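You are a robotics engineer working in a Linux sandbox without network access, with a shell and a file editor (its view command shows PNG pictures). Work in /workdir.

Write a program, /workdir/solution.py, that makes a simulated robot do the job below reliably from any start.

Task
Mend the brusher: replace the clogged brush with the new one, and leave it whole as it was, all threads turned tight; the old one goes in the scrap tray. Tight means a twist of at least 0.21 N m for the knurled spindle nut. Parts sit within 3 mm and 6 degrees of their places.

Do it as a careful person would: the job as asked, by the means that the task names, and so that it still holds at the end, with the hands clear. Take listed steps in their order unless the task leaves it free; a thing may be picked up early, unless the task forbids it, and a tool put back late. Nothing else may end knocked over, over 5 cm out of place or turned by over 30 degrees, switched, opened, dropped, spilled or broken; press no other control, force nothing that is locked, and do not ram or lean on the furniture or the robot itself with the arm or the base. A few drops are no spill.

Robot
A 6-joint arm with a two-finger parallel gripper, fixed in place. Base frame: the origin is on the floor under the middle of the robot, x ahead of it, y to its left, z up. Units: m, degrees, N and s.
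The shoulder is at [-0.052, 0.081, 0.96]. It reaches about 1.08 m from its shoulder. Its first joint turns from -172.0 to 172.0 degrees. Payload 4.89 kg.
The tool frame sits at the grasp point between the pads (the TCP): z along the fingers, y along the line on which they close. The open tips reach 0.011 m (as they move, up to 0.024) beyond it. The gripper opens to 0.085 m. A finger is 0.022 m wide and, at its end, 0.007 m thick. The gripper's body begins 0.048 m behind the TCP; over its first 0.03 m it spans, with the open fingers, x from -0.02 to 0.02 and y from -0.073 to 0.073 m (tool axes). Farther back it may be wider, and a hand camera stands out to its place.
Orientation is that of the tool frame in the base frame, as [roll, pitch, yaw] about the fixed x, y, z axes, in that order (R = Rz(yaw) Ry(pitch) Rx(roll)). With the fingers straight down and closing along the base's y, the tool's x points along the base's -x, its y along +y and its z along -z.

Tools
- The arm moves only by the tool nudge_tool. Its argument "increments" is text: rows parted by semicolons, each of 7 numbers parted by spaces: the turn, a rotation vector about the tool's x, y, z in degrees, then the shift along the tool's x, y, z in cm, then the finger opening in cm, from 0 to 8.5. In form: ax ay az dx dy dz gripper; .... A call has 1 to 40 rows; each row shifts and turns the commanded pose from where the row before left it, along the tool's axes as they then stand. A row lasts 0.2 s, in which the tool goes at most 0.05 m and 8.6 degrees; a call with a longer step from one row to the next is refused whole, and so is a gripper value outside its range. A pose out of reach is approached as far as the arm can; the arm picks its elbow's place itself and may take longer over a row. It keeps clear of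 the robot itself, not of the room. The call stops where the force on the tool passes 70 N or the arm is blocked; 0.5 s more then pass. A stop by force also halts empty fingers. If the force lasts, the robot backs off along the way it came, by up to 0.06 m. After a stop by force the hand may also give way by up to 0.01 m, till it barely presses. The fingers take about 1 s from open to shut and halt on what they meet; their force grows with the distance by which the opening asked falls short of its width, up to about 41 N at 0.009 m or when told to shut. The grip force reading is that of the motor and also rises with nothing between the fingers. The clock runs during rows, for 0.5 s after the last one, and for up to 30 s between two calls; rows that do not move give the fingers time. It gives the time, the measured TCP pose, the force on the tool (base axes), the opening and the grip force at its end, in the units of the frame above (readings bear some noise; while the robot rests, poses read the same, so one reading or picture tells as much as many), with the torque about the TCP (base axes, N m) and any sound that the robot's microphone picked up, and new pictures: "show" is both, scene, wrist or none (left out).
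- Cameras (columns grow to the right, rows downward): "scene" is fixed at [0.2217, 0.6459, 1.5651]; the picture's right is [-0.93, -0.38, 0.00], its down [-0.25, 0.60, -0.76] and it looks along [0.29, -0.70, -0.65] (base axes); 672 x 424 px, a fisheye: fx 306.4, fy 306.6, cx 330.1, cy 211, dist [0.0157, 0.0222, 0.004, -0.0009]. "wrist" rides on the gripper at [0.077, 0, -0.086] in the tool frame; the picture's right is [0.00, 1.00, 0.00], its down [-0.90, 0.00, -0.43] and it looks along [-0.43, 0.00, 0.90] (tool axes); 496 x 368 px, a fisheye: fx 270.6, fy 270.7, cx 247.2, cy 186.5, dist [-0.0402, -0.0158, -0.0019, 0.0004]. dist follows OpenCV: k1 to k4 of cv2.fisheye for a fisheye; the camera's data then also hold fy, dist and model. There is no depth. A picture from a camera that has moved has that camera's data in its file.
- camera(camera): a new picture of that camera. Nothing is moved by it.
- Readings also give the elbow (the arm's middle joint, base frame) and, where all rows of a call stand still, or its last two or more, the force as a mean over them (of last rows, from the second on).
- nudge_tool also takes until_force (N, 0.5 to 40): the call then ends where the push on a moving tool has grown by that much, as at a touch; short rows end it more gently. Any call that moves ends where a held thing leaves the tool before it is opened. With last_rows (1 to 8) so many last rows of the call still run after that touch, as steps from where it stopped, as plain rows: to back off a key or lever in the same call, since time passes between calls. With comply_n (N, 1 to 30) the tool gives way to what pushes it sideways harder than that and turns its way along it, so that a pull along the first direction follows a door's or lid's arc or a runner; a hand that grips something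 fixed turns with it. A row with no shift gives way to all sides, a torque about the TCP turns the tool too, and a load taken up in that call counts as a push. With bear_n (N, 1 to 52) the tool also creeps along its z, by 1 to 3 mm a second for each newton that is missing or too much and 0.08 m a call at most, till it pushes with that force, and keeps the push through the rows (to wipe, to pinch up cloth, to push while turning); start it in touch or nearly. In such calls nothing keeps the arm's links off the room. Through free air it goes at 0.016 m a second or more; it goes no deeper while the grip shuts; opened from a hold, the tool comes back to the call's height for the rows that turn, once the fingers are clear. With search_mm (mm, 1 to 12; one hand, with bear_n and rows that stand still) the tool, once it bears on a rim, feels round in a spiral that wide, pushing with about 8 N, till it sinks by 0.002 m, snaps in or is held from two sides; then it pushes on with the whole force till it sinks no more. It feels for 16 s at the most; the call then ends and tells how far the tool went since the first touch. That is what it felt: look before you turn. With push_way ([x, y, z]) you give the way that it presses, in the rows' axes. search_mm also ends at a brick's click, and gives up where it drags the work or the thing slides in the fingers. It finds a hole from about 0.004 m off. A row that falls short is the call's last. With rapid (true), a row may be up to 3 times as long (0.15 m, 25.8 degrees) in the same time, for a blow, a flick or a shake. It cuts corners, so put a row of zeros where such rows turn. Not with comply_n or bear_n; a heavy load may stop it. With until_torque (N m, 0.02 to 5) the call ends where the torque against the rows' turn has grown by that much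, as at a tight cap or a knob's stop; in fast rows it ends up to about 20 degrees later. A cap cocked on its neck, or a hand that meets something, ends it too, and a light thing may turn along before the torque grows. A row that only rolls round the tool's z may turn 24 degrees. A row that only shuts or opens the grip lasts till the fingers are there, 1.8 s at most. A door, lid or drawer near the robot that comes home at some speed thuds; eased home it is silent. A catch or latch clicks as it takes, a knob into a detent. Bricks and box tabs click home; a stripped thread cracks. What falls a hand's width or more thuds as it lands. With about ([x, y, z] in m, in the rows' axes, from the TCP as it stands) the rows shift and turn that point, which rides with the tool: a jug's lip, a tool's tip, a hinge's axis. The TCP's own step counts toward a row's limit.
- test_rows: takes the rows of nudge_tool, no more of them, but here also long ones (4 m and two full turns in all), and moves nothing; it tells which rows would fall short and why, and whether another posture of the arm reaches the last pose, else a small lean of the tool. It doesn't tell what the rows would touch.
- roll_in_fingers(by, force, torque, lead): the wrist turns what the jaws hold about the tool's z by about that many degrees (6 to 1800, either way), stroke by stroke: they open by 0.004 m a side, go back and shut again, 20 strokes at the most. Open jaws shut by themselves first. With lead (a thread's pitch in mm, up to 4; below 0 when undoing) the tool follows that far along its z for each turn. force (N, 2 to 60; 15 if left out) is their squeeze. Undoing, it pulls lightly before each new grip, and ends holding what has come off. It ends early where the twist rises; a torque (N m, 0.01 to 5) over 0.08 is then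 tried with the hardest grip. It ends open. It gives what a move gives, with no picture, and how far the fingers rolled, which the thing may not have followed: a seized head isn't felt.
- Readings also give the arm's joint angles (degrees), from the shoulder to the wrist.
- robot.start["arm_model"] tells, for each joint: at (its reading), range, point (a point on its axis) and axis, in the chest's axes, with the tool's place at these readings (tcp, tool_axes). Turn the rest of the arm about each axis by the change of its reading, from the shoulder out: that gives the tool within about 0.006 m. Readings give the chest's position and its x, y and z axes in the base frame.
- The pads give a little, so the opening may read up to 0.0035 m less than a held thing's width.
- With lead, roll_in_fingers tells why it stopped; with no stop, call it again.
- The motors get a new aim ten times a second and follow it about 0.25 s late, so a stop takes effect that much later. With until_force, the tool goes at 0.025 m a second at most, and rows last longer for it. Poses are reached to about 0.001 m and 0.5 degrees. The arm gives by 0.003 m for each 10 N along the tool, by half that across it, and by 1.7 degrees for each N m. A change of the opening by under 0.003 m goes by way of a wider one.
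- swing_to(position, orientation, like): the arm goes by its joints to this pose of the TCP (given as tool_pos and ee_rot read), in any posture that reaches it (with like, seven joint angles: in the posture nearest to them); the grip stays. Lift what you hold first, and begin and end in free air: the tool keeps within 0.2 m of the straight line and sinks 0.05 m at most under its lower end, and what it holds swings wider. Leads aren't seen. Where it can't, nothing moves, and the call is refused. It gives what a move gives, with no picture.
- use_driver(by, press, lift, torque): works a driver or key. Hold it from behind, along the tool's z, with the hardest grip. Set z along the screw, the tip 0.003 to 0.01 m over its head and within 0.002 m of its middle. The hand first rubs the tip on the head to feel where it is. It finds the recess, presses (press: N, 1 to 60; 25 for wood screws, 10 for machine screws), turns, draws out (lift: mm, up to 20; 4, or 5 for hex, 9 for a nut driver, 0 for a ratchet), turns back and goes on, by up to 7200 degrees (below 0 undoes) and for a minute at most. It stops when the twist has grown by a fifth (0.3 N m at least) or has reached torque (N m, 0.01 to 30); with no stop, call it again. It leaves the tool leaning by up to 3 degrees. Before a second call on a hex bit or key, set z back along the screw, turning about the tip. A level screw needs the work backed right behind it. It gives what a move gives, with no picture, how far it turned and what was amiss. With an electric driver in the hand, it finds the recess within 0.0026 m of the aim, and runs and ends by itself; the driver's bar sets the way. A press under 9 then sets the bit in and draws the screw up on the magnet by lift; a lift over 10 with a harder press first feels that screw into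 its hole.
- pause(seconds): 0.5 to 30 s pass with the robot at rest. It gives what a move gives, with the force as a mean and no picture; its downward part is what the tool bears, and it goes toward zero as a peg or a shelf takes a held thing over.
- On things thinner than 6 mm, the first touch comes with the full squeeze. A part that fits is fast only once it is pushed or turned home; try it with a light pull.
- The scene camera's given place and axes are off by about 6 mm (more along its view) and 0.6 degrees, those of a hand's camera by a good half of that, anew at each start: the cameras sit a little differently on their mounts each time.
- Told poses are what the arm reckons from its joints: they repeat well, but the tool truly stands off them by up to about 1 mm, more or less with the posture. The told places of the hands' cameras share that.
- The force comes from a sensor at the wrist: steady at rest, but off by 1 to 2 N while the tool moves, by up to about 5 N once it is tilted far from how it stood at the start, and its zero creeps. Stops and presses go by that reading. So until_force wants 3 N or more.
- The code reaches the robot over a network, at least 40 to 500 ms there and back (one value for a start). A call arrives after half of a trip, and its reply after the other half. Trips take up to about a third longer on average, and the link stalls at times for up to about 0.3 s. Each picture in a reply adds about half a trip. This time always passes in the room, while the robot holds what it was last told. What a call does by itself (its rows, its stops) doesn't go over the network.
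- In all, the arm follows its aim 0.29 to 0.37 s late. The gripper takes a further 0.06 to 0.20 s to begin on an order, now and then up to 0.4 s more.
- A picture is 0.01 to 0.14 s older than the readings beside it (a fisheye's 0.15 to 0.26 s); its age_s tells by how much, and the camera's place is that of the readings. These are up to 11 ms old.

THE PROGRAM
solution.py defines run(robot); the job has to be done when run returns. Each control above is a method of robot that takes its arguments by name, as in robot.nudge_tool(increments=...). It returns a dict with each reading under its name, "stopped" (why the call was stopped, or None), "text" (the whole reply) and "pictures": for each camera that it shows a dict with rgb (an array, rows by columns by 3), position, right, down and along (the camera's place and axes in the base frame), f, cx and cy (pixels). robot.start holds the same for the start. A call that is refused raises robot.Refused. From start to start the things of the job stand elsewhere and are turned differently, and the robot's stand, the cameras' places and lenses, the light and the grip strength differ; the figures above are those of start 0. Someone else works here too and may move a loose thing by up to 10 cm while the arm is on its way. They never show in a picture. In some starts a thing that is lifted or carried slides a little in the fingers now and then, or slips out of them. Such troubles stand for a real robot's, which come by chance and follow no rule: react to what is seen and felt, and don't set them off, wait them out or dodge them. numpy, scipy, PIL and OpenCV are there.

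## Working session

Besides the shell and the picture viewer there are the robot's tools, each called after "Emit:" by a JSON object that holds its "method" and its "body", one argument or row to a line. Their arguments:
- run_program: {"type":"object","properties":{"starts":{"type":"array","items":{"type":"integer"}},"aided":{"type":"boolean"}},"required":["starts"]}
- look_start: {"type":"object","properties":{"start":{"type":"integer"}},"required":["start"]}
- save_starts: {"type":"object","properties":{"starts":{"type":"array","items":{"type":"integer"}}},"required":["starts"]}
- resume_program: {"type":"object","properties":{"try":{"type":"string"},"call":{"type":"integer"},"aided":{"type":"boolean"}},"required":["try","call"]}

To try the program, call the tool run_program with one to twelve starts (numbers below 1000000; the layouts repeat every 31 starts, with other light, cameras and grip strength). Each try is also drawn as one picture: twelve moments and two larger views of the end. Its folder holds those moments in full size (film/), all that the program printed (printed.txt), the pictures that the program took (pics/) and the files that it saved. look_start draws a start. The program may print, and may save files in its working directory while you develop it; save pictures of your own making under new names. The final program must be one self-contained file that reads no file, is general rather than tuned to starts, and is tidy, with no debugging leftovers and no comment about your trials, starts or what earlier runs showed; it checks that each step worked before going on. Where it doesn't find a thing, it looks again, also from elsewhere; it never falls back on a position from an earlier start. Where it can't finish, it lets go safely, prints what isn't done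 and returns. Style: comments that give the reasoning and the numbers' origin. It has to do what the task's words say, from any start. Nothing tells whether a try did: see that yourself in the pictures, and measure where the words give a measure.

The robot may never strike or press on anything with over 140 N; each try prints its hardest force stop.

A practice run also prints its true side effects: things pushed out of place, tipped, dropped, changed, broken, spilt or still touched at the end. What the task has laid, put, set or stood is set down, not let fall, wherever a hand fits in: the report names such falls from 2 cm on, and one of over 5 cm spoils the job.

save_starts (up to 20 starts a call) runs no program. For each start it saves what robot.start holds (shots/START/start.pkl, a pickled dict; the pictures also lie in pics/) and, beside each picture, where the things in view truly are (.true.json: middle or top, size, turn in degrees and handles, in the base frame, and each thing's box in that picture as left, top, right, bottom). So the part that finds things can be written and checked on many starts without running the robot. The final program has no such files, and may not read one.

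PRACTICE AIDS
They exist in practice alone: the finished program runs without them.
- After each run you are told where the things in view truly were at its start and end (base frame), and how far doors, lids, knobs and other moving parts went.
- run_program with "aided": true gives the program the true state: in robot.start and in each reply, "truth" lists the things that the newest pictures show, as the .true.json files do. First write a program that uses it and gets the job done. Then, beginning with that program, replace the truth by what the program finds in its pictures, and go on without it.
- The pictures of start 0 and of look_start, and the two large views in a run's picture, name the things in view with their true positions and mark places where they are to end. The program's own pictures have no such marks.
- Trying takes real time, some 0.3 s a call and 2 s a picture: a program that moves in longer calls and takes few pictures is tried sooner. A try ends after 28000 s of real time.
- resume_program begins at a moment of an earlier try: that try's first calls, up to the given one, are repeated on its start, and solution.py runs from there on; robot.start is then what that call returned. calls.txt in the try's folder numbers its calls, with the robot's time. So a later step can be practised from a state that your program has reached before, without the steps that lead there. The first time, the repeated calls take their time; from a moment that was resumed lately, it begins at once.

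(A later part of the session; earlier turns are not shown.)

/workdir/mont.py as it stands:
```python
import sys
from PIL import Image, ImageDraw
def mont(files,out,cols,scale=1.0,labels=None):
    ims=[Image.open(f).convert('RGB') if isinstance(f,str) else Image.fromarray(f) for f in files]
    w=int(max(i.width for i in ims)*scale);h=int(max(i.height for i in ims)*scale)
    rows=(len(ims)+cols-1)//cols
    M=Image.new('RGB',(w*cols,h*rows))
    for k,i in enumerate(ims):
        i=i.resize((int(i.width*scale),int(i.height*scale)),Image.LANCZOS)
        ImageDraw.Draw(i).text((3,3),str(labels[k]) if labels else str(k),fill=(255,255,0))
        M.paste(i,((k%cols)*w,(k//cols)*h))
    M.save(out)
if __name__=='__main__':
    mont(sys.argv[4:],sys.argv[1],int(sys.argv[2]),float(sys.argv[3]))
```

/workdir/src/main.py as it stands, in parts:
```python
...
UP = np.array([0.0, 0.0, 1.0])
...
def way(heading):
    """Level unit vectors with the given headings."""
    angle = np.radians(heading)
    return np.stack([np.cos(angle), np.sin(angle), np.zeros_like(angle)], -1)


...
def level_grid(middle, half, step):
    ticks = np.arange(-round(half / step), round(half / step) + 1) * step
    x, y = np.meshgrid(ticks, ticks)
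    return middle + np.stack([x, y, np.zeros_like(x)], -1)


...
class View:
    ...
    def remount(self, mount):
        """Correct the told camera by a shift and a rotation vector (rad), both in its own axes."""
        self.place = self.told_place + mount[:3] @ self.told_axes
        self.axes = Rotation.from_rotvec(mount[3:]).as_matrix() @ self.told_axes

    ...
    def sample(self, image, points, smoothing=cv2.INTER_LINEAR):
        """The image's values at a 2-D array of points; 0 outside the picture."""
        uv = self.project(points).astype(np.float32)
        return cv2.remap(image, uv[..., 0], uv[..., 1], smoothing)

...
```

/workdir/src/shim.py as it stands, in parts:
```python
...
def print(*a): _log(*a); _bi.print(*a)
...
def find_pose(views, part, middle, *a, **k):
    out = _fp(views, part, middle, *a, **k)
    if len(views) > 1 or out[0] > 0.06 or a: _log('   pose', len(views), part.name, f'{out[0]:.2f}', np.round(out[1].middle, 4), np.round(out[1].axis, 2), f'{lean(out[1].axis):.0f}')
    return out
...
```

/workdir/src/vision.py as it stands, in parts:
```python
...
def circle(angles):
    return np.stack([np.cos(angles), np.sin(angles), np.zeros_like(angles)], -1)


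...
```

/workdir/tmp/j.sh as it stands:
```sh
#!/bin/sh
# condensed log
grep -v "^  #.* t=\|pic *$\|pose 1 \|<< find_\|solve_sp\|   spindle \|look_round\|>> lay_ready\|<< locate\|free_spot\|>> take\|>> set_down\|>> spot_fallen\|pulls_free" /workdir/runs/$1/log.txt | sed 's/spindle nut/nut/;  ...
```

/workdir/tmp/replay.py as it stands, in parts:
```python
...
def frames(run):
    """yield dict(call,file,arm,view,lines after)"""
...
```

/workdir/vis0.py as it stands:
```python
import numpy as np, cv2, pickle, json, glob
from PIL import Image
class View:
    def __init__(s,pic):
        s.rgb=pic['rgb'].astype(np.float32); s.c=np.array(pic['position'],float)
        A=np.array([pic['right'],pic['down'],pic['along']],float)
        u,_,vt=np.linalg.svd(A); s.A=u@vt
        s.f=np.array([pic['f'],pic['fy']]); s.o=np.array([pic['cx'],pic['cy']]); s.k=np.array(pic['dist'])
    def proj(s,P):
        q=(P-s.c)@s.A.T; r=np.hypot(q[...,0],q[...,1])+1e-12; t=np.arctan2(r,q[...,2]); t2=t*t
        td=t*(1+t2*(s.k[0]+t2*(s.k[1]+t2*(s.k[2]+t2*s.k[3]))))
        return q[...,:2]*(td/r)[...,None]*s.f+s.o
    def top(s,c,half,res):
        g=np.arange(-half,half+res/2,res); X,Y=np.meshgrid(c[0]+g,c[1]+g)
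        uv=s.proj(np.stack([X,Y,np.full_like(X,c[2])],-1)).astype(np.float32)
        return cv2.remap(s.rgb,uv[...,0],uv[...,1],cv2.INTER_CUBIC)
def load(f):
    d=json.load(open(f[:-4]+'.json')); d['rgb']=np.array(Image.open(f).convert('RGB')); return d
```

Emit:
{"method": "run_program", "body": {
  "starts": [0,3,4,6,7,8,9,10,11,12,13,14],
  "aided": true
}}

```text
start 0: the program ran to its end; ended at 611 s after 305 calls; force stops 0; side effects: none; picture: runs/025_start0/film.png
truly, at the start (base frame, m): new brush middle [0.773, 0.413, 0.752], turned -49.0 degrees; clamp flange middle [0.67, 0.458, 0.861], turned -45.0 degrees; knurled spindle nut middle [0.67, 0.458, 0.874], turned -45.0 degrees; clogged brush middle [0.67, 0.458, 0.844], turned -45.0 degrees; scrap tray top [0.565, 0.684, 0.744], turned -6.0 degrees; blue plug middle [0.246, 0.671, 0.747], turned -45.0 degrees
truly, at the end (base frame, m): new brush middle [0.67, 0.458, 0.844], turned 31.0 degrees; clamp flange middle [0.67, 0.458, 0.861], turned -48.0 degrees; knurled spindle nut middle [0.67, 0.458, 0.874], turned -46.0 degrees; clogged brush middle [0.566, 0.684, 0.756], turned -27.0 degrees; scrap tray top [0.565, 0.684, 0.744], turned -6.0 degrees; scrap tray middle [0.565, 0.684, 0.755], turned -6.0 degrees; leaflet middle [0.827, 0.745, 0.873], turned -39.0 degrees; yellow plug middle [0.302, 0.727, 0.747], turned -45.0 degrees; red plug middle [0.302, 0.784, 0.747], turned -45.0 degrees; blue plug middle [0.246, 0.671, 0.747], turned -45.0 degrees; green plug middle [0.246, 0.727, 0.747], turned -45.0 degrees
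INHAND new brush [-0.3  0.2  0. ]
SEAT new brush 0.2
INHAND clamp flange [-0.4  0.2 -0. ]
SEAT clamp flange 0.3
Trying again: the spindle nut is no longer where it was.
INHAND spindle nut [-1.1  0.3 -0. ]
TWISTS [ 0.13  0.22  0.27  0.25  0.3   0.28  0.27  0.08  0.06 -0.04 -0.08 -0.05
 -0.12  0.22  0.37  0.46]
SEAT spindle nut 0.1
Done: the new brush is fitted, the nut is tight and the clogged brush is in the tray.
END clock 610.7 calls 305

start 3: the program ran to its end; ended at 1301 s after 521 calls; force stops 0; side effects: none; picture: runs/025_start3/film.png
truly, at the start (base frame, m): new brush middle [0.882, 0.322, 0.752], turned -84.0 degrees; clamp flange middle [0.741, 0.387, 0.861], turned -45.0 degrees; knurled spindle nut middle [0.741, 0.387, 0.874], turned -45.0 degrees; clogged brush middle [0.741, 0.387, 0.844], turned -45.0 degrees; scrap tray top [0.563, 0.507, 0.744], turned -62.0 degrees; blue plug middle [0.317, 0.6, 0.747], turned -45.0 degrees; green plug middle [0.317, 0.656, 0.747], turned -45.0 degrees; yellow plug middle [0.373, 0.656, 0.747], turned -45.0 degrees; red plug middle [0.373, 0.713, 0.747], turned -45.0 degrees; scrap tray middle [0.563, 0.507, 0.755], turned -62.0 degrees
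truly, at the end (base frame, m): new brush middle [0.741, 0.388, 0.844], turned -79.0 degrees; clamp flange middle [0.741, 0.387, 0.861], turned -54.0 degrees; knurled spindle nut middle [0.741, 0.387, 0.874], turned -58.0 degrees; clogged brush middle [0.562, 0.503, 0.756], turned -36.0 degrees; scrap tray top [0.563, 0.507, 0.744], turned -62.0 degrees; scrap tray middle [0.563, 0.507, 0.755], turned -62.0 degrees; yellow plug middle [0.373, 0.656, 0.747], turned -45.0 degrees; blue plug middle [0.317, 0.6, 0.747], turned -45.0 degrees; red plug middle [0.373, 0.713, 0.747], turned -45.0 degrees; green plug middle [0.317, 0.656, 0.747], turned -45.0 degrees; leaflet middle [0.974, 0.521, 0.873], turned -52.0 degrees
Trying again: stopped in row 9: the held thing left the tool; the commanded pose is now the measured one.
Trying again: stopped in row 9: the held thing left the tool; the commanded pose is now the measured one.
INHAND new brush [-0.3  0.2  0. ]
SEAT new brush -0.0
INHAND clamp flange [-0.5  0.2 -0. ]
SEAT clamp flange 0.2
Trying again: the fingers missed the spindle nut.
Trying again: the fingers missed the spindle nut.
Trying again: the fingers missed the spindle nut.
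Trying again: the fingers missed the spindle nut.
Trying again: the fingers missed the spindle nut.
INHAND spindle nut [-0.6  0.2 -0. ]
TWISTS [0.09 0.15 0.21 0.28 0.37 0.36]
SEAT spindle nut 0.1
Done: the new brush is fitted, the nut is tight and the clogged brush is in the tray.
END clock 1300.6 calls 521

start 4: the program ran to its end; ended at 741 s after 396 calls; force stops 0; side effects: none; picture: runs/025_start4/film.png
truly, at the start (base frame, m): new brush middle [0.916, 0.273, 0.752], turned 172.0 degrees; clamp flange middle [0.741, 0.459, 0.861], turned -45.0 degrees; knurled spindle nut middle [0.741, 0.459, 0.874], turned -45.0 degrees; clogged brush middle [0.741, 0.459, 0.844], turned -45.0 degrees; scrap tray top [0.627, 0.667, 0.744], turned -31.0 degrees
truly, at the end (base frame, m): new brush middle [0.741, 0.459, 0.844], turned -156.0 degrees; clamp flange middle [0.741, 0.459, 0.861], turned -51.0 degrees; knurled spindle nut middle [0.741, 0.459, 0.874], turned -99.0 degrees; clogged brush middle [0.627, 0.666, 0.756], turned -30.0 degrees; scrap tray top [0.627, 0.667, 0.744], turned -31.0 degrees; scrap tray middle [0.627, 0.667, 0.755], turned -31.0 degrees; leaflet middle [0.897, 0.769, 0.873], turned -45.0 degrees; yellow plug middle [0.373, 0.727, 0.747], turned -45.0 degrees; red plug middle [0.373, 0.784, 0.747], turned -45.0 degrees; blue plug middle [0.316, 0.671, 0.747], turned -45.0 degrees; green plug middle [0.316, 0.727, 0.747], turned -45.0 degrees
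Trying again: stopped in row 9: the held thing left the tool; the commanded pose is now the measured one.
Trying again: stopped in row 11: the held thing left the tool; the commanded pose is now the measured one.
INHAND new brush [ 0.1 -0.  -0. ]
SEAT new brush 0.4
INHAND clamp flange [ 0.2  0.1 -0. ]
SEAT clamp flange 0.3
INHAND spindle nut [0.4 0.2 0. ]
TWISTS [ 0.05  0.04  0.06  0.09  0.13  0.21  0.28  0.34  0.3   0.24  0.19  0.19
  0.15  0.16  0.1  -0.07 -0.06 -0.15  0.16  0.26  0.36]
SEAT spindle nut 0.2
Done: the new brush is fitted, the nut is tight and the clogged brush is in the tray.
END clock 740.4 calls 396

start 6: the program ran to its end; ended at 560 s after 299 calls; force stops 0; side effects: none; picture: runs/025_start6/film.png
truly, at the start (base frame, m): new brush middle [0.883, 0.308, 0.752], turned -70.0 degrees; clamp flange middle [0.776, 0.423, 0.861], turned -45.0 degrees; knurled spindle nut middle [0.776, 0.423, 0.874], turned -45.0 degrees; clogged brush middle [0.776, 0.423, 0.844], turned -45.0 degrees; scrap tray top [0.579, 0.522, 0.744], turned -62.0 degrees
truly, at the end (base frame, m): new brush middle [0.776, 0.423, 0.844], turned -65.0 degrees; clamp flange middle [0.776, 0.424, 0.861], turned -53.0 degrees; knurled spindle nut middle [0.776, 0.423, 0.874], turned -127.0 degrees; clogged brush middle [0.577, 0.522, 0.756], turned -32.0 degrees; scrap tray top [0.579, 0.522, 0.744], turned -62.0 degrees; scrap tray middle [0.579, 0.522, 0.755], turned -62.0 degrees; yellow plug middle [0.408, 0.692, 0.747], turned -45.0 degrees; blue plug middle [0.352, 0.635, 0.747], turned -45.0 degrees; green plug middle [0.352, 0.692, 0.747], turned -45.0 degrees; red plug middle [0.408, 0.748, 0.747], turned -45.0 degrees;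 leaflet middle [0.979, 0.583, 0.873], turned -56.0 degrees
INHAND new brush [-0.4 -0.2  0. ]
SEAT new brush -0.2
INHAND clamp flange [-0.3 -0.  -0. ]
SEAT clamp flange -0.1
INHAND spindle nut [-0.3 -0.2  0. ]
TWISTS [ 0.06  0.1   0.18  0.21  0.24  0.21  0.13  0.07  0.01  0.02 -0.01 -0.1
 -0.14  0.05  0.26  0.3   0.36  0.32]
SEAT spindle nut -0.2
Done: the new brush is fitted, the nut is tight and the clogged brush is in the tray.
END clock 559.4 calls 299

start 7: the program ran to its end; ended at 522 s after 279 calls; force stops 0; side effects: none; picture: runs/025_start7/film.png
truly, at the start (base frame, m): new brush middle [0.81, 0.183, 0.752], turned -127.0 degrees; clamp flange middle [0.67, 0.458, 0.861], turned -45.0 degrees; knurled spindle nut middle [0.67, 0.458, 0.874], turned -45.0 degrees; clogged brush middle [0.67, 0.458, 0.844], turned -45.0 degrees; scrap tray top [0.523, 0.567, 0.744], turned -66.0 degrees
truly, at the end (base frame, m): new brush middle [0.671, 0.459, 0.844], turned -105.0 degrees; clamp flange middle [0.67, 0.458, 0.861], turned -47.0 degrees; knurled spindle nut middle [0.67, 0.458, 0.874], turned -130.0 degrees; clogged brush middle [0.522, 0.565, 0.756], turned -32.0 degrees; scrap tray top [0.523, 0.567, 0.744], turned -66.0 degrees; scrap tray middle [0.523, 0.567, 0.755], turned -66.0 degrees; leaflet middle [0.776, 0.691, 0.873], turned -38.0 degrees; yellow plug middle [0.302, 0.727, 0.747], turned -45.0 degrees; blue plug middle [0.246, 0.671, 0.747], turned -45.0 degrees; red plug middle [0.302, 0.784, 0.747], turned -45.0 degrees; green plug middle [0.246, 0.727, 0.747], turned -45.0 degrees
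INHAND new brush [-0.1 -0.1  0. ]
SEAT new brush 0.3
INHAND clamp flange [-0. -0. -0.]
SEAT clamp flange 0.2
INHAND spindle nut [-0.1 -0.1  0. ]
TWISTS [0.07 0.06 0.08 0.1  0.2  0.29 0.36 0.31]
SEAT spindle nut 0.5
Done: the new brush is fitted, the nut is tight and the clogged brush is in the tray.
END clock 522.2 calls 279

start 8: the program ran to its end; ended at 507 s after 277 calls; force stops 0; side effects: none; picture: runs/025_start8/film.png
truly, at the start (base frame, m): new brush middle [0.673, 0.312, 0.752], turned -21.0 degrees; clamp flange middle [0.6, 0.458, 0.861], turned -45.0 degrees; knurled spindle nut middle [0.6, 0.458, 0.874], turned -45.0 degrees; clogged brush middle [0.6, 0.458, 0.844], turned -45.0 degrees; scrap tray top [0.409, 0.598, 0.744], turned -76.0 degrees; blue plug middle [0.175, 0.671, 0.747], turned -45.0 degrees; green plug middle [0.175, 0.727, 0.747], turned -45.0 degrees; yellow plug middle [0.232, 0.727, 0.747], turned -45.0 degrees
truly, at the end (base frame, m): new brush middle [0.599, 0.458, 0.844], turned -8.0 degrees; clamp flange middle [0.6, 0.458, 0.861], turned -44.0 degrees; knurled spindle nut middle [0.6, 0.458, 0.874], turned -127.0 degrees; clogged brush middle [0.408, 0.598, 0.756], turned -25.0 degrees; scrap tray top [0.409, 0.598, 0.744], turned -76.0 degrees; scrap tray middle [0.409, 0.598, 0.755], turned -76.0 degrees; yellow plug middle [0.232, 0.727, 0.747], turned -45.0 degrees; blue plug middle [0.175, 0.671, 0.747], turned -45.0 degrees; red plug middle [0.232, 0.784, 0.747], turned -45.0 degrees; green plug middle [0.175, 0.727, 0.747], turned -45.0 degrees; leaflet middle [0.758, 0.715, 0.873], turned -51.0 degrees
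INHAND new brush [-0.4 -0.1  0. ]
SEAT new brush 0.4
INHAND clamp flange [ 0.1  0.1 -0. ]
SEAT clamp flange 0.3
INHAND spindle nut [-0.2  0.   0. ]
TWISTS [0.04 0.05 0.11 0.09 0.13 0.34 0.37]
SEAT spindle nut 0.4
Done: the new brush is fitted, the nut is tight and the clogged brush is in the tray.
END clock 507.0 calls 277

start 9: the program ran to its end; ended at 784 s after 373 calls; force stops 0; side effects: none; picture: runs/025_start9/film.png
truly, at the start (base frame, m): new brush middle [0.85, -0.472, 0.752], turned -126.0 degrees; clamp flange middle [0.898, -0.2, 0.861], turned -90.0 degrees; knurled spindle nut middle [0.898, -0.2, 0.874], turned -90.0 degrees; clogged brush middle [0.898, -0.2, 0.844], turned -90.0 degrees; scrap tray top [0.932, -0.019, 0.744], turned -127.0 degrees
truly, at the end (base frame, m): new brush middle [0.898, -0.2, 0.844], turned -90.0 degrees; clamp flange middle [0.898, -0.2, 0.861], turned -96.0 degrees; knurled spindle nut middle [0.898, -0.2, 0.874], turned -170.0 degrees; clogged brush middle [0.933, -0.021, 0.756], turned -79.0 degrees; scrap tray top [0.932, -0.019, 0.744], turned -127.0 degrees; scrap tray middle [0.932, -0.019, 0.755], turned -127.0 degrees; leaflet middle [1.188, -0.069, 0.873], turned -77.0 degrees; yellow plug middle [0.828, 0.25, 0.747], turned -90.0 degrees; red plug middle [0.868, 0.29, 0.747], turned -90.0 degrees; blue plug middle [0.748, 0.25, 0.747], turned -90.0 degrees; green plug middle [0.788, 0.29, 0.747], turned -90.0 degrees
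Trying again: the new brush is no longer where it was.
INHAND new brush [-0.6 -0.  -0. ]
Trying again: stopped in row 8: the held thing left the tool; the commanded pose is now the measured one.
INHAND new brush [-0.3 -0.1  0. ]
Trying again: stopped in row 8: the held thing left the tool; the commanded pose is now the measured one.
INHAND new brush [-0.3 -0.1 -0. ]
SEAT new brush 0.3
INHAND clamp flange [-0.7  0.   0. ]
SEAT clamp flange 0.2
INHAND spindle nut [-0.4  0.1 -0. ]
TWISTS [0.12 0.15 0.25 0.32 0.4 ]
SEAT spindle nut 0.3
Done: the new brush is fitted, the nut is tight and the clogged brush is in the tray.
END clock 783.7 calls 373

start 10: the program ran to its end; ended at 564 s after 301 calls; force stops 0; side effects: none; picture: runs/025_start10/film.png
truly, at the start (base frame, m): new brush middle [0.75, 0.301, 0.752], turned 112.0 degrees; clamp flange middle [0.776, 0.423, 0.861], turned -45.0 degrees; knurled spindle nut middle [0.776, 0.423, 0.874], turned -45.0 degrees; clogged brush middle [0.776, 0.423, 0.844], turned -45.0 degrees; scrap tray top [0.636, 0.513, 0.744], turned -25.0 degrees
truly, at the end (base frame, m): new brush middle [0.776, 0.423, 0.844], turned 92.0 degrees; clamp flange middle [0.777, 0.423, 0.861], turned -17.0 degrees; knurled spindle nut middle [0.776, 0.423, 0.874], turned -27.0 degrees; clogged brush middle [0.634, 0.513, 0.756], turned -35.0 degrees; scrap tray top [0.636, 0.513, 0.744], turned -25.0 degrees; scrap tray middle [0.636, 0.513, 0.755], turned -25.0 degrees; yellow plug middle [0.409, 0.692, 0.747], turned -45.0 degrees; leaflet middle [0.965, 0.621, 0.873], turned -62.0 degrees; blue plug middle [0.352, 0.635, 0.747], turned -45.0 degrees; red plug middle [0.409, 0.748, 0.747], turned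 -45.0 degrees; green plug middle [0.352, 0.692, 0.747], turned -45.0 degrees
INHAND new brush [-0.7  0.1  0. ]
SEAT new brush -0.1
INHAND clamp flange [0.3 0.1 0. ]
SEAT clamp flange 0.2
INHAND spindle nut [-0.   0.2  0. ]
TWISTS [ 0.05  0.05  0.08  0.11  0.16  0.24  0.24  0.24  0.19  0.19  0.19  0.18
  0.07 -0.04 -0.03 -0.12  0.03  0.19  0.44  0.45]
SEAT spindle nut -0.1
Done: the new brush is fitted, the nut is tight and the clogged brush is in the tray.
END clock 564.1 calls 301

start 11: the program ran to its end; ended at 632 s after 319 calls; force stops 0; side effects: none; picture: runs/025_start11/film.png
truly, at the start (base frame, m): new brush middle [0.836, 0.317, 0.752], turned 123.0 degrees; clamp flange middle [0.705, 0.494, 0.861], turned -45.0 degrees; knurled spindle nut middle [0.705, 0.494, 0.874], turned -45.0 degrees; clogged brush middle [0.705, 0.494, 0.844], turned -45.0 degrees; scrap tray top [0.518, 0.618, 0.744], turned -14.0 degrees
truly, at the end (base frame, m): new brush middle [0.706, 0.494, 0.844], turned 117.0 degrees; clamp flange middle [0.706, 0.494, 0.861], turned -46.0 degrees; knurled spindle nut middle [0.705, 0.494, 0.874], turned -43.0 degrees; clogged brush middle [0.521, 0.618, 0.756], turned -30.0 degrees; scrap tray top [0.518, 0.618, 0.744], turned -14.0 degrees; scrap tray middle [0.518, 0.618, 0.755], turned -14.0 degrees; yellow plug middle [0.338, 0.763, 0.747], turned -45.0 degrees; blue plug middle [0.281, 0.706, 0.747], turned -45.0 degrees; red plug middle [0.337, 0.819, 0.747], turned -45.0 degrees; green plug middle [0.281, 0.763, 0.747], turned -45.0 degrees
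Trying again: the new brush is no longer where it was.
INHAND new brush [1.  0.3 0. ]
SEAT new brush 0.2
INHAND clamp flange [ 0.9  0.3 -0. ]
SEAT clamp flange 0.2
INHAND spindle nut [ 1.   0.3 -0. ]
TWISTS [ 0.3   0.23  0.23  0.28  0.17  0.22  0.19  0.05 -0.03 -0.07 -0.11 -0.05
  0.09  0.32  0.45]
SEAT spindle nut 0.1
Done: the new brush is fitted, the nut is tight and the clogged brush is in the tray.
END clock 631.2 calls 319

start 12: the program ran to its end; ended at 554 s after 280 calls; force stops 0; side effects: none; picture: runs/025_start12/film.png
truly, at the start (base frame, m): new brush middle [0.757, 0.305, 0.752], turned -101.0 degrees; clamp flange middle [0.706, 0.423, 0.861], turned -45.0 degrees; knurled spindle nut middle [0.706, 0.423, 0.874], turned -45.0 degrees; clogged brush middle [0.706, 0.423, 0.844], turned -45.0 degrees; scrap tray top [0.571, 0.481, 0.744], turned -46.0 degrees; blue plug middle [0.281, 0.635, 0.747], turned -45.0 degrees
truly, at the end (base frame, m): new brush middle [0.706, 0.423, 0.844], turned -48.0 degrees; clamp flange middle [0.706, 0.423, 0.861], turned -50.0 degrees; knurled spindle nut middle [0.706, 0.423, 0.874], turned -100.0 degrees; clogged brush middle [0.572, 0.48, 0.756], turned -37.0 degrees; scrap tray top [0.571, 0.481, 0.744], turned -46.0 degrees; scrap tray middle [0.571, 0.481, 0.755], turned -46.0 degrees; yellow plug middle [0.338, 0.692, 0.747], turned -45.0 degrees; leaflet middle [0.935, 0.467, 0.873], turned -57.0 degrees; blue plug middle [0.281, 0.635, 0.747], turned -45.0 degrees; red plug middle [0.338, 0.748, 0.747], turned -45.0 degrees; green plug middle [0.281, 0.692, 0.747], turned -45.0 degrees
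INHAND new brush [-0.4  0.2  0. ]
SEAT new brush 0.1
INHAND clamp flange [-0.6  0.2  0. ]
SEAT clamp flange 0.5
INHAND spindle nut [-0.4  0.3 -0. ]
TWISTS [ 0.02 -0.05  0.14  0.1   0.19  0.29  0.28  0.47  0.36]
SEAT spindle nut 0.3
Done: the new brush is fitted, the nut is tight and the clogged brush is in the tray.
END clock 553.3 calls 280

start 13: the program ran to its end; ended at 632 s after 310 calls; force stops 0; side effects: none; picture: runs/025_start13/film.png
truly, at the start (base frame, m): new brush middle [0.866, 0.183, 0.752], turned -28.0 degrees; clamp flange middle [0.706, 0.423, 0.861], turned -45.0 degrees; knurled spindle nut middle [0.706, 0.423, 0.874], turned -45.0 degrees; clogged brush middle [0.706, 0.423, 0.844], turned -45.0 degrees; scrap tray top [0.58, 0.568, 0.744], turned -65.0 degrees
truly, at the end (base frame, m): new brush middle [0.706, 0.423, 0.844], turned -10.0 degrees; clamp flange middle [0.706, 0.423, 0.861], turned 87.0 degrees; knurled spindle nut middle [0.706, 0.423, 0.874], turned -123.0 degrees; clogged brush middle [0.58, 0.567, 0.756], turned -31.0 degrees; scrap tray top [0.58, 0.568, 0.744], turned -65.0 degrees; scrap tray middle [0.58, 0.568, 0.755], turned -65.0 degrees; leaflet middle [0.861, 0.67, 0.873], turned -59.0 degrees; yellow plug middle [0.338, 0.692, 0.747], turned -45.0 degrees; red plug middle [0.338, 0.748, 0.747], turned -45.0 degrees; blue plug middle [0.281, 0.635, 0.747], turned -45.0 degrees; green plug middle [0.281, 0.692, 0.747], turned -45.0 degrees
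INHAND new brush [ 0.2  0.1 -0. ]
SEAT new brush 0.3
INHAND clamp flange [-0.3  0.1 -0. ]
Trying again: stopped in row 9: the held thing left the tool; the commanded pose is now the measured one.
INHAND clamp flange [-0.3  0.2  0. ]
SEAT clamp flange 0.3
INHAND spindle nut [-0.2  0.1 -0. ]
TWISTS [0.12 0.17 0.26 0.32 0.33]
SEAT spindle nut 0.3
Done: the new brush is fitted, the nut is tight and the clogged brush is in the tray.
END clock 631.7 calls 310

start 14: the program ran to its end; ended at 581 s after 299 calls; force stops 0; side effects: none; picture: runs/025_start14/film.png
truly, at the start (base frame, m): new brush middle [0.921, 0.242, 0.752], turned 179.0 degrees; clamp flange middle [0.776, 0.352, 0.861], turned -45.0 degrees; knurled spindle nut middle [0.776, 0.352, 0.874], turned -45.0 degrees; clogged brush middle [0.776, 0.352, 0.844], turned -45.0 degrees; scrap tray top [0.588, 0.483, 0.744], turned -38.0 degrees; blue plug middle [0.352, 0.565, 0.747], turned -45.0 degrees; yellow plug middle [0.408, 0.621, 0.747], turned -45.0 degrees; green plug middle [0.352, 0.621, 0.747], turned -45.0 degrees; scrap tray middle [0.588, 0.483, 0.755], turned -38.0 degrees; red plug middle [0.408, 0.678, 0.747], turned -45.0 degrees
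truly, at the end (base frame, m): new brush middle [0.777, 0.353, 0.844], turned -164.0 degrees; clamp flange middle [0.777, 0.353, 0.861], turned -58.0 degrees; knurled spindle nut middle [0.776, 0.352, 0.874], turned -106.0 degrees; clogged brush middle [0.588, 0.483, 0.756], turned -30.0 degrees; scrap tray top [0.588, 0.483, 0.744], turned -38.0 degrees; scrap tray middle [0.588, 0.483, 0.755], turned -38.0 degrees; yellow plug middle [0.408, 0.621, 0.747], turned -45.0 degrees; blue plug middle [0.352, 0.565, 0.747], turned -45.0 degrees; red plug middle [0.408, 0.678, 0.747], turned -45.0 degrees; green plug middle [0.352, 0.621, 0.747], turned -45.0 degrees; leaflet middle [0.926, 0.628, 0.873], turned -54.0 degrees
INHAND new brush [ 0.  -0.1  0. ]
SEAT new brush 0.3
INHAND clamp flange [-0. -0. -0.]
SEAT clamp flange 0.2
INHAND spindle nut [ 0.4 -0.1  0. ]
TWISTS [ 0.05 -0.08  0.07  0.13  0.13  0.24  0.36  0.34]
SEAT spindle nut 0.2
Done: the new brush is fitted, the nut is tight and the clogged brush is in the tray.
END clock 580.9 calls 299
```

```bash
cd /workdir; sh tmp/j.sh 025_start3 200 | sed -n '/screw_on/,$p' | head -70
```

```text
>> screw_on nut
 #252 pic new [0.741, 0.388, 0.844] y-78.0 t0; fl [0.741, 0.387, 0.861] y-52.0 t0
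>> put_on_spindle nut 169.8022
Trying again: the fingers missed the nut.
>> clear_hand 
>> screw_on nut
 pose 3 nut 0.30 [0.6652 0.3546 0.7499] [-0.18 -0.18 0.97] 15
 pose 3 nut 0.00 [0.5524 0.5139 0.7561] [ 0.62 -0.5 0.6 ] 53
 pose 3 nut 0.01 [0.7579 0.4345 0.7351] [-0.4 0.81 0.43] 64
 pose 3 nut 0.29 [0.6638 0.3532 0.7507] [ 0.06 -0. 1. ] 3
 pose 3 nut 0.04 [0.7137 0.3587 0.7502] [-0.73 -0.48 -0.49] 119
 pose 3 nut 0.26 [0.664 0.3519 0.7532] [0.05 0.55 0.83] 34
 pose 3 nut 0.01 [0.7687 0.4153 0.8866] [0.66 0.16 0.74] 43
 pose 3 nut 0.01 [0.818 0.4323 0.7473] [ 0.75 -0.12 0.66] 49
 pose 3 nut 0.00 [0.7384 0.4065 0.8427] [-0.34 0.85 -0.4 ] 114
 pose 3 nut 0.00 [0.7203 0.3998 0.8563] [-0.75 0.5 -0.43] 115
 pose 3 nut 0.00 [0.694 0.3752 0.8824] [-0.53 0.05 -0.84] 148
 pose 3 nut 0.01 [0.8225 0.4108 0.749 ] [-0.59 -0.41 -0.7 ] 134
 pose 3 nut 0.00 [0.7536 0.3738 0.8395] [ 0.38 -0.82 -0.43] 115
 pose 3 nut 0.00 [0.715 0.3643 0.8586] [-0.44 -0.72 -0.53] 122
 pose 3 nut 0.00 [0.552 0.5142 0.7551] [ 0.63 -0.5 0.6 ] 53
 pose 3 nut 0.00 [0.6409 0.4611 0.7532] [ 0.62 -0.76 -0.2 ] 102
 pose 3 nut 0.04 [0.7104 0.3573 0.7571] [-0.73 -0.48 -0.49] 119
 pose 3 nut 0.01 [0.7564 0.4243 0.7546] [-0.38 0.82 0.44] 64
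 pose 3 nut 0.00 [0.7538 0.3716 0.839 ] [ 0.46 -0.62 -0.64] 129
 pose 3 nut 0.00 [0.7512 0.361 0.8583] [ 0.44 -0.69 -0.58] 125
 pose 3 nut 0.00 [0.7435 0.3556 0.8905] [-0.08 0.95 0.29] 73
 pose 3 nut 0.00 [0.7352 0.4255 0.751 ] [0.28 0.83 0.49] 61
 pose 3 nut 0.01 [0.726 0.3914 0.8358] [-0.77 0.48 -0.42] 115
 pose 3 nut 0.00 [0.7425 0.3714 0.8599] [0.44 0.8 0.41] 66
 pose 3 nut 0.00 [0.7449 0.3565 0.8892] [-0.3 0.92 0.25] 75
 pose 3 nut 0.30 [0.6636 0.3529 0.7514] [0.15 0.06 0.99] 9
 pose 3 nut 0.02 [0.7344 0.3472 0.7456] [0.24 0.97 0.09] 85
 pose 3 nut 0.00 [0.7124 0.4113 0.8847] [-0.73 0.53 -0.43] 115
 pose 3 nut 0.00 [0.7754 0.3822 0.7564] [-0.15 0.92 -0.35] 110
 pose 3 nut 0.00 [0.7302 0.4125 0.8627] [-0.37 0.83 -0.41] 114
 pose 3 nut 0.00 [0.7357 0.4133 0.8992] [-0.76 -0.63 -0.14] 98
 pose 3 nut 0.00 [0.553 0.5135 0.7567] [ 0.77 -0.51 0.37] 68
 pose 3 nut 0.31 [0.6638 0.3527 0.7513] [0.09 0.09 0.99] 7
<< spot_fallen nut [0.6638 0.3534 0.7485] -> ([0.6638 0.3527 0.7485],[0. 0. 1.])
>> put_on_spindle nut 169.8022
Trying again: the fingers missed the nut.
>> clear_hand 
>> screw_on nut
 pose 3 nut 0.27 [0.6632 0.3559 0.7516] [ 0.24 -0.42 0.88] 29
 pose 3 nut 0.00 [0.553 0.5136 0.7571] [ 0.79 -0.48 0.39] 67
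 pose 3 nut 0.00 [0.5471 0.4857 0.7614] [-0.81 -0.55 0.21] 78
 pose 3 nut 0.31 [0.6635 0.353 0.7511] [0.15 0.06 0.99] 9
 pose 3 nut 0.05 [0.7135 0.3599 0.7483] [0.62 0.63 0.47] 62
 pose 3 nut 0.02 [0.7585 0.4128 0.8848] [-0.57 -0.15 -0.81] 144
 pose 3 nut 0.01 [0.8156 0.4327 0.7508] [-0.75 0.08 -0.66] 131
 pose 3 nut 0.00 [0.7404 0.3916 0.8355] [0.71 0.03 0.7 ] 45
 pose 3 nut 0.00 [0.7183 0.3941 0.8533] [-0.77 0.49 -0.41] 115
 pose 3 nut 0.00 [0.6916 0.3759 0.8833] [-0.68 0.11 -0.72] 136
 pose 3 nut 0.01 [0.817 0.412 0.7532] [-0.64 -0.31 -0.7 ] 135
 pose 3 nut 0.01 [0.7466 0.3797 0.8405] [-0.29 0.85 0.44] 64
 pose 3 nut 0.00 [0.7176 0.3763 0.8639] [0.57 0.38 0.72] 44
 pose 3 nut 0.00 [0.5524 0.5202 0.7484] [ 0.79 -0.45 0.42] 65
 pose 3 nut 0.00 [0.7514 0.4685 0.7482] [-0.55 -0.67 -0.49] 120
 pose 3 nut 0.01 [0.7656 0.4222 0.7553] [ 0.41 -0.83 -0.38] 112
 pose 3 nut 0.01 [0.7569 0.3748 0.8357] [ 0.56 -0.59 -0.58] 125
 pose 3 nut 0.01 [0.7451 0.37 0.8591] [-0.26 0.86 0.44] 64
 pose 3 nut 0.00 [0.7458 0.36 0.8825] [-0.35 0.9 0.24] 76
 pose 3 nut 0.05 [0.7119 0.3598 0.7521] [-0.62 -0.64 -0.45] 117
 pose 3 nut 0.01 [0.7355 0.425 0.753 ] [0.26 0.84 0.48] 61
 pose 3 nut 0.00 [0.7345 0.3896 0.8433] [ 0.67 -0.05 0.74] 42
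 pose 3 nut 0.00 [0.7419 0.3665 0.8696] [0.47 0.78 0.41] 66
 pose 3 nut 0.00 [0.7405 0.3549 0.8938] [0.33 0.85 0.41] 66
 pose 3 nut 0.00 [0.7612 0.4105 0.7596] [ 0.43 -0.81 -0.41] 114
 pose 3 nut 0.01 [0.7537 0.371 0.845 ] [ 0.37 -0.82 -0.44] 116
```

```bash
cd /workdir && sed -i 's/if len(views) > 1 or out\[0\] > 0.06 or a: _log/if out[0] > (0.3 if part is FLANGE else 0.1) or a or not k: _log/' src/shim.py; grep -v "pose 3" runs/025_start3/log.txt | sed -n '/>> screw_on/,$p' | head -24 | cut -c1-220;  grep -v "pose 3" runs/025_start3/log.txt | sed -n '/>> screw_on/,$p' | grep ">> take\|missed\|<< spot_f\|pic .*nut" | cut -c1-200
```

```text
>> screw_on  spindle nut
>> lay_ready  spindle nut
  #251 t=582.4 n=5  p=[0.6633, 0.3528, 0.9427] e=[179.8, 0.0, -160.8] F=[0.5, 0.1, -0.2] T=[-0.01, 0.09, -0.02] g=0.0853/0.1 j6=0.0  
  #252 pic new [0.741, 0.388, 0.844] y-78.0 t0; fl [0.741, 0.387, 0.861] y-52.0 t0
<< find_part  spindle nut [0.6636 0.3528 0.757 ] 0.3000 -> [0.6638 0.3534 0.757 ]
<< locate  spindle nut -> ([0.6638 0.3534 0.7485],[0. 0. 1.])
>> put_on_spindle  spindle nut 169.8022
>> take  spindle nut ([0.6638 0.3534 0.7667],19.3009,0.0000,0.0310)
  #253 t=584.9 n=3  p=[0.6634, 0.3534, 0.9431] e=[179.8, 0.0, -160.8] F=[1.0, -0.4, -0.9] T=[0.05, 0.16, -0.04] g=0.0853/0.0 j6=0.0  
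  #254 t=586.7 n=1  p=[0.6634, 0.3534, 0.9432] e=[179.8, 0.0, -160.8] F=[0.8, -0.3, -0.7] T=[0.04, 0.12, -0.04] g=0.0473/0.0 j6=0.0  
  #255 t=589.8 n=10  p=[0.6642, 0.3532, 0.8011] e=[-179.8, 0.1, -160.8] F=[0.2, 0.1, -0.4] T=[-0.01, 0.05, -0.01] g=0.0473/0.0 j6=0.1  
  #256 pic 
<< find_part  spindle nut [0.6638 0.3534 0.757 ] 0.0120 -> [0.6646 0.3538 0.757 ]
  #257 t=592.4 n=3  p=[0.6643, 0.3533, 0.7896] e=[-179.8, 0.1, -160.8] F=[0.4, -0.4, -0.2] T=[0.06, 0.09, -0.01] g=0.0473/0.0 j6=0.1  
  #258 t=595.2 n=8 {'until_force': 5.0} p=[0.6645, 0.353, 0.7708] e=[-179.9, 0.1, -160.8] F=[0.7, 0.3, 0.6] T=[-0.05, 0.1, -0.01] g=0.0473/0.4 j6=0.1 stopped in row 8: the force on the tool changed by as much as was aske
Trying again: the fingers missed the spindle nut.
>> clear_hand 
  #259 t=598.2 n=1 {'seconds': 2.0} p=[0.6645, 0.353, 0.7708] e=[-179.8, 0.1, -160.8] F=[0.7, 0.4, 0.2] T=[-0.07, 0.12, -0.02] g=0.0473/0.0 j6=0.1  
  #260 t=599.6 n=1  p=[0.6645, 0.353, 0.7708] e=[-179.8, 0.1, -160.8] F=[0.8, 0.5, 0.6] T=[-0.08, 0.14, -0.02] g=0.0473/0.1 j6=0.1  
  #261 t=602.9 n=11  p=[0.6644, 0.3532, 0.9427] e=[-179.8, 0.1, -160.8] F=[0.0, 0.0, -0.6] T=[0.02, 0.02, -0.04] g=0.0473/0.0 j6=0.1  
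  #262 t=604.8 n=1  p=[0.6644, 0.3532, 0.9426] e=[-179.8, 0.1, -160.8] F=[0.3, 0.1, -0.9] T=[-0.02, 0.06, -0.02] g=0.0853/0.0 j6=0.1  
>> screw_on  spindle nut
>> lay_ready  spindle nut
>> spot_fallen  spindle nut [0.6638 0.3534 0.7485]
>> take  spindle nut ([0.6638 0.3534 0.7667],19.3009,0.0000,0.0310)
Trying again: the fingers missed the spindle nut.
<< spot_fallen  spindle nut [0.6638 0.3534 0.7485] -> ([0.6638 0.3527 0.7485],[0. 0. 1.])
>> take  spindle nut ([0.6638 0.3527 0.7667],19.2533,0.0000,0.0310)
Trying again: the fingers missed the spindle nut.
<< spot_fallen  spindle nut [0.6638 0.3527 0.7485] -> ([0.6637 0.3528 0.7485],[0. 0. 1.])
>> take  spindle nut ([0.6637 0.3528 0.7667],19.2590,0.0000,0.0310)
Trying again: the fingers missed the spindle nut.
<< spot_fallen  spindle nut [0.6637 0.3528 0.7485] -> ([0.6635 0.3528 0.7485],[0. 0. 1.])
>> take  spindle nut ([0.6635 0.3528 0.7667],19.2645,0.0000,0.0310)
Trying again: the fingers missed the spindle nut.
<< spot_fallen  spindle nut [0.6635 0.3528 0.7485] -> ([0.6638 0.3535 0.7485],[0. 0. 1.])
>> take  spindle nut ([0.6638 0.3535 0.7667],19.3148,0.0000,0.0310)
Trying again: the fingers missed the spindle nut.
<< spot_fallen  spindle nut [0.6638 0.3535 0.7485] -> ([0.6649 0.3548 0.7506],[-0.1468 -0.2214  0.9641])
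>> take  spindle nut ([0.6623 0.3509 0.7681],56.4508,15.0000,0.0310)
  #439 pic nut [0.677, 0.266, 0.748] y164.0 t0
>> take  spindle nut ([0.6765 0.265  0.7667],11.7455,0.0000,0.0310)
  #447 pic nut [0.677, 0.266, 0.749] y164.0 t0
  #519 pic new [0.741, 0.388, 0.844] y-79.0 t0; fl [0.741, 0.387, 0.861] y-54.0 t0; nut [0.741, 0.387, 0.874] y-58.0 t0
```

```bash
cd /workdir && cat > tmp/t13.py <<'E'
import sys; sys.path.insert(0,'/workdir/tmp')
from replay import *
ims=[]
for run in sys.argv[1:]:
    V=[]
    for f in frames(run):
        V.append(f['get']()); sp=f['spindle']; mount=f['arm'].mount
        if len(V)==12: break
    for v in V: v.remount(mount)
    angles=np.arange(0.,360.,3.)
    out=[]
    for sel in (slice(0,2),slice(2,4),slice(2,7),slice(0,7)):
        tot=0
        for v in V[sel]:
            ring=(sp+0.072*way(angles)-0.135*UP)[None]
            g=v.sample(v.colours['green'],ring)[0]; c=v.sample(v.clear,ring)[0]
            tot=tot+((g-0.5)*c*np.exp(4j*np.radians(angles))).sum()
        out.append(round((np.degrees(np.angle(tot))/4+45+20)%90-20,1))
    print(run,out)
    if len(ims)<8:
        for v in (V[3],V[7],V[8],V[9]):
            grid=level_grid(sp-0.135*UP,0.11,0.0007)
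            im=(v.sample(v.rgb,grid)*150).clip(0,255).astype(np.uint8)
            for r in (0.06,0.08): cv2.circle(im,(157,157),int(r/0.0007),(255,255,0),1)
            ims.append(im[::-1].copy())
mont(ims,'tmp/m.png',4)
E
python3 tmp/t13.py 025_start9 025_start0 025_start3 025_start4 025_start6 025_start7 025_start8 025_start10 025_start11 025_start12 025_start13 025_start14
```

```text
025_start9 [np.float64(0.9), np.float64(0.3), np.float64(0.1), np.float64(0.4)]
025_start0 [np.float64(45.8), np.float64(44.4), np.float64(44.5), np.float64(44.9)]
025_start3 [np.float64(46.4), np.float64(45.1), np.float64(44.7), np.float64(45.3)]
025_start4 [np.float64(44.9), np.float64(44.3), np.float64(44.5), np.float64(44.6)]
025_start6 [np.float64(45.1), np.float64(44.9), np.float64(44.8), np.float64(44.9)]
025_start7 [np.float64(45.4), np.float64(44.0), np.float64(44.4), np.float64(44.7)]
025_start8 [np.float64(45.6), np.float64(44.2), np.float64(44.5), np.float64(44.9)]
025_start10 [np.float64(45.2), np.float64(44.7), np.float64(44.7), np.float64(44.9)]
025_start11 [np.float64(45.9), np.float64(45.0), np.float64(45.3), np.float64(45.5)]
025_start12 [np.float64(45.8), np.float64(44.3), np.float64(44.7), np.float64(45.0)]
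025_start13 [np.float64(45.5), np.float64(44.7), np.float64(44.8), np.float64(45.1)]
025_start14 [np.float64(44.7), np.float64(45.1), np.float64(45.1), np.float64(45.0)]
```

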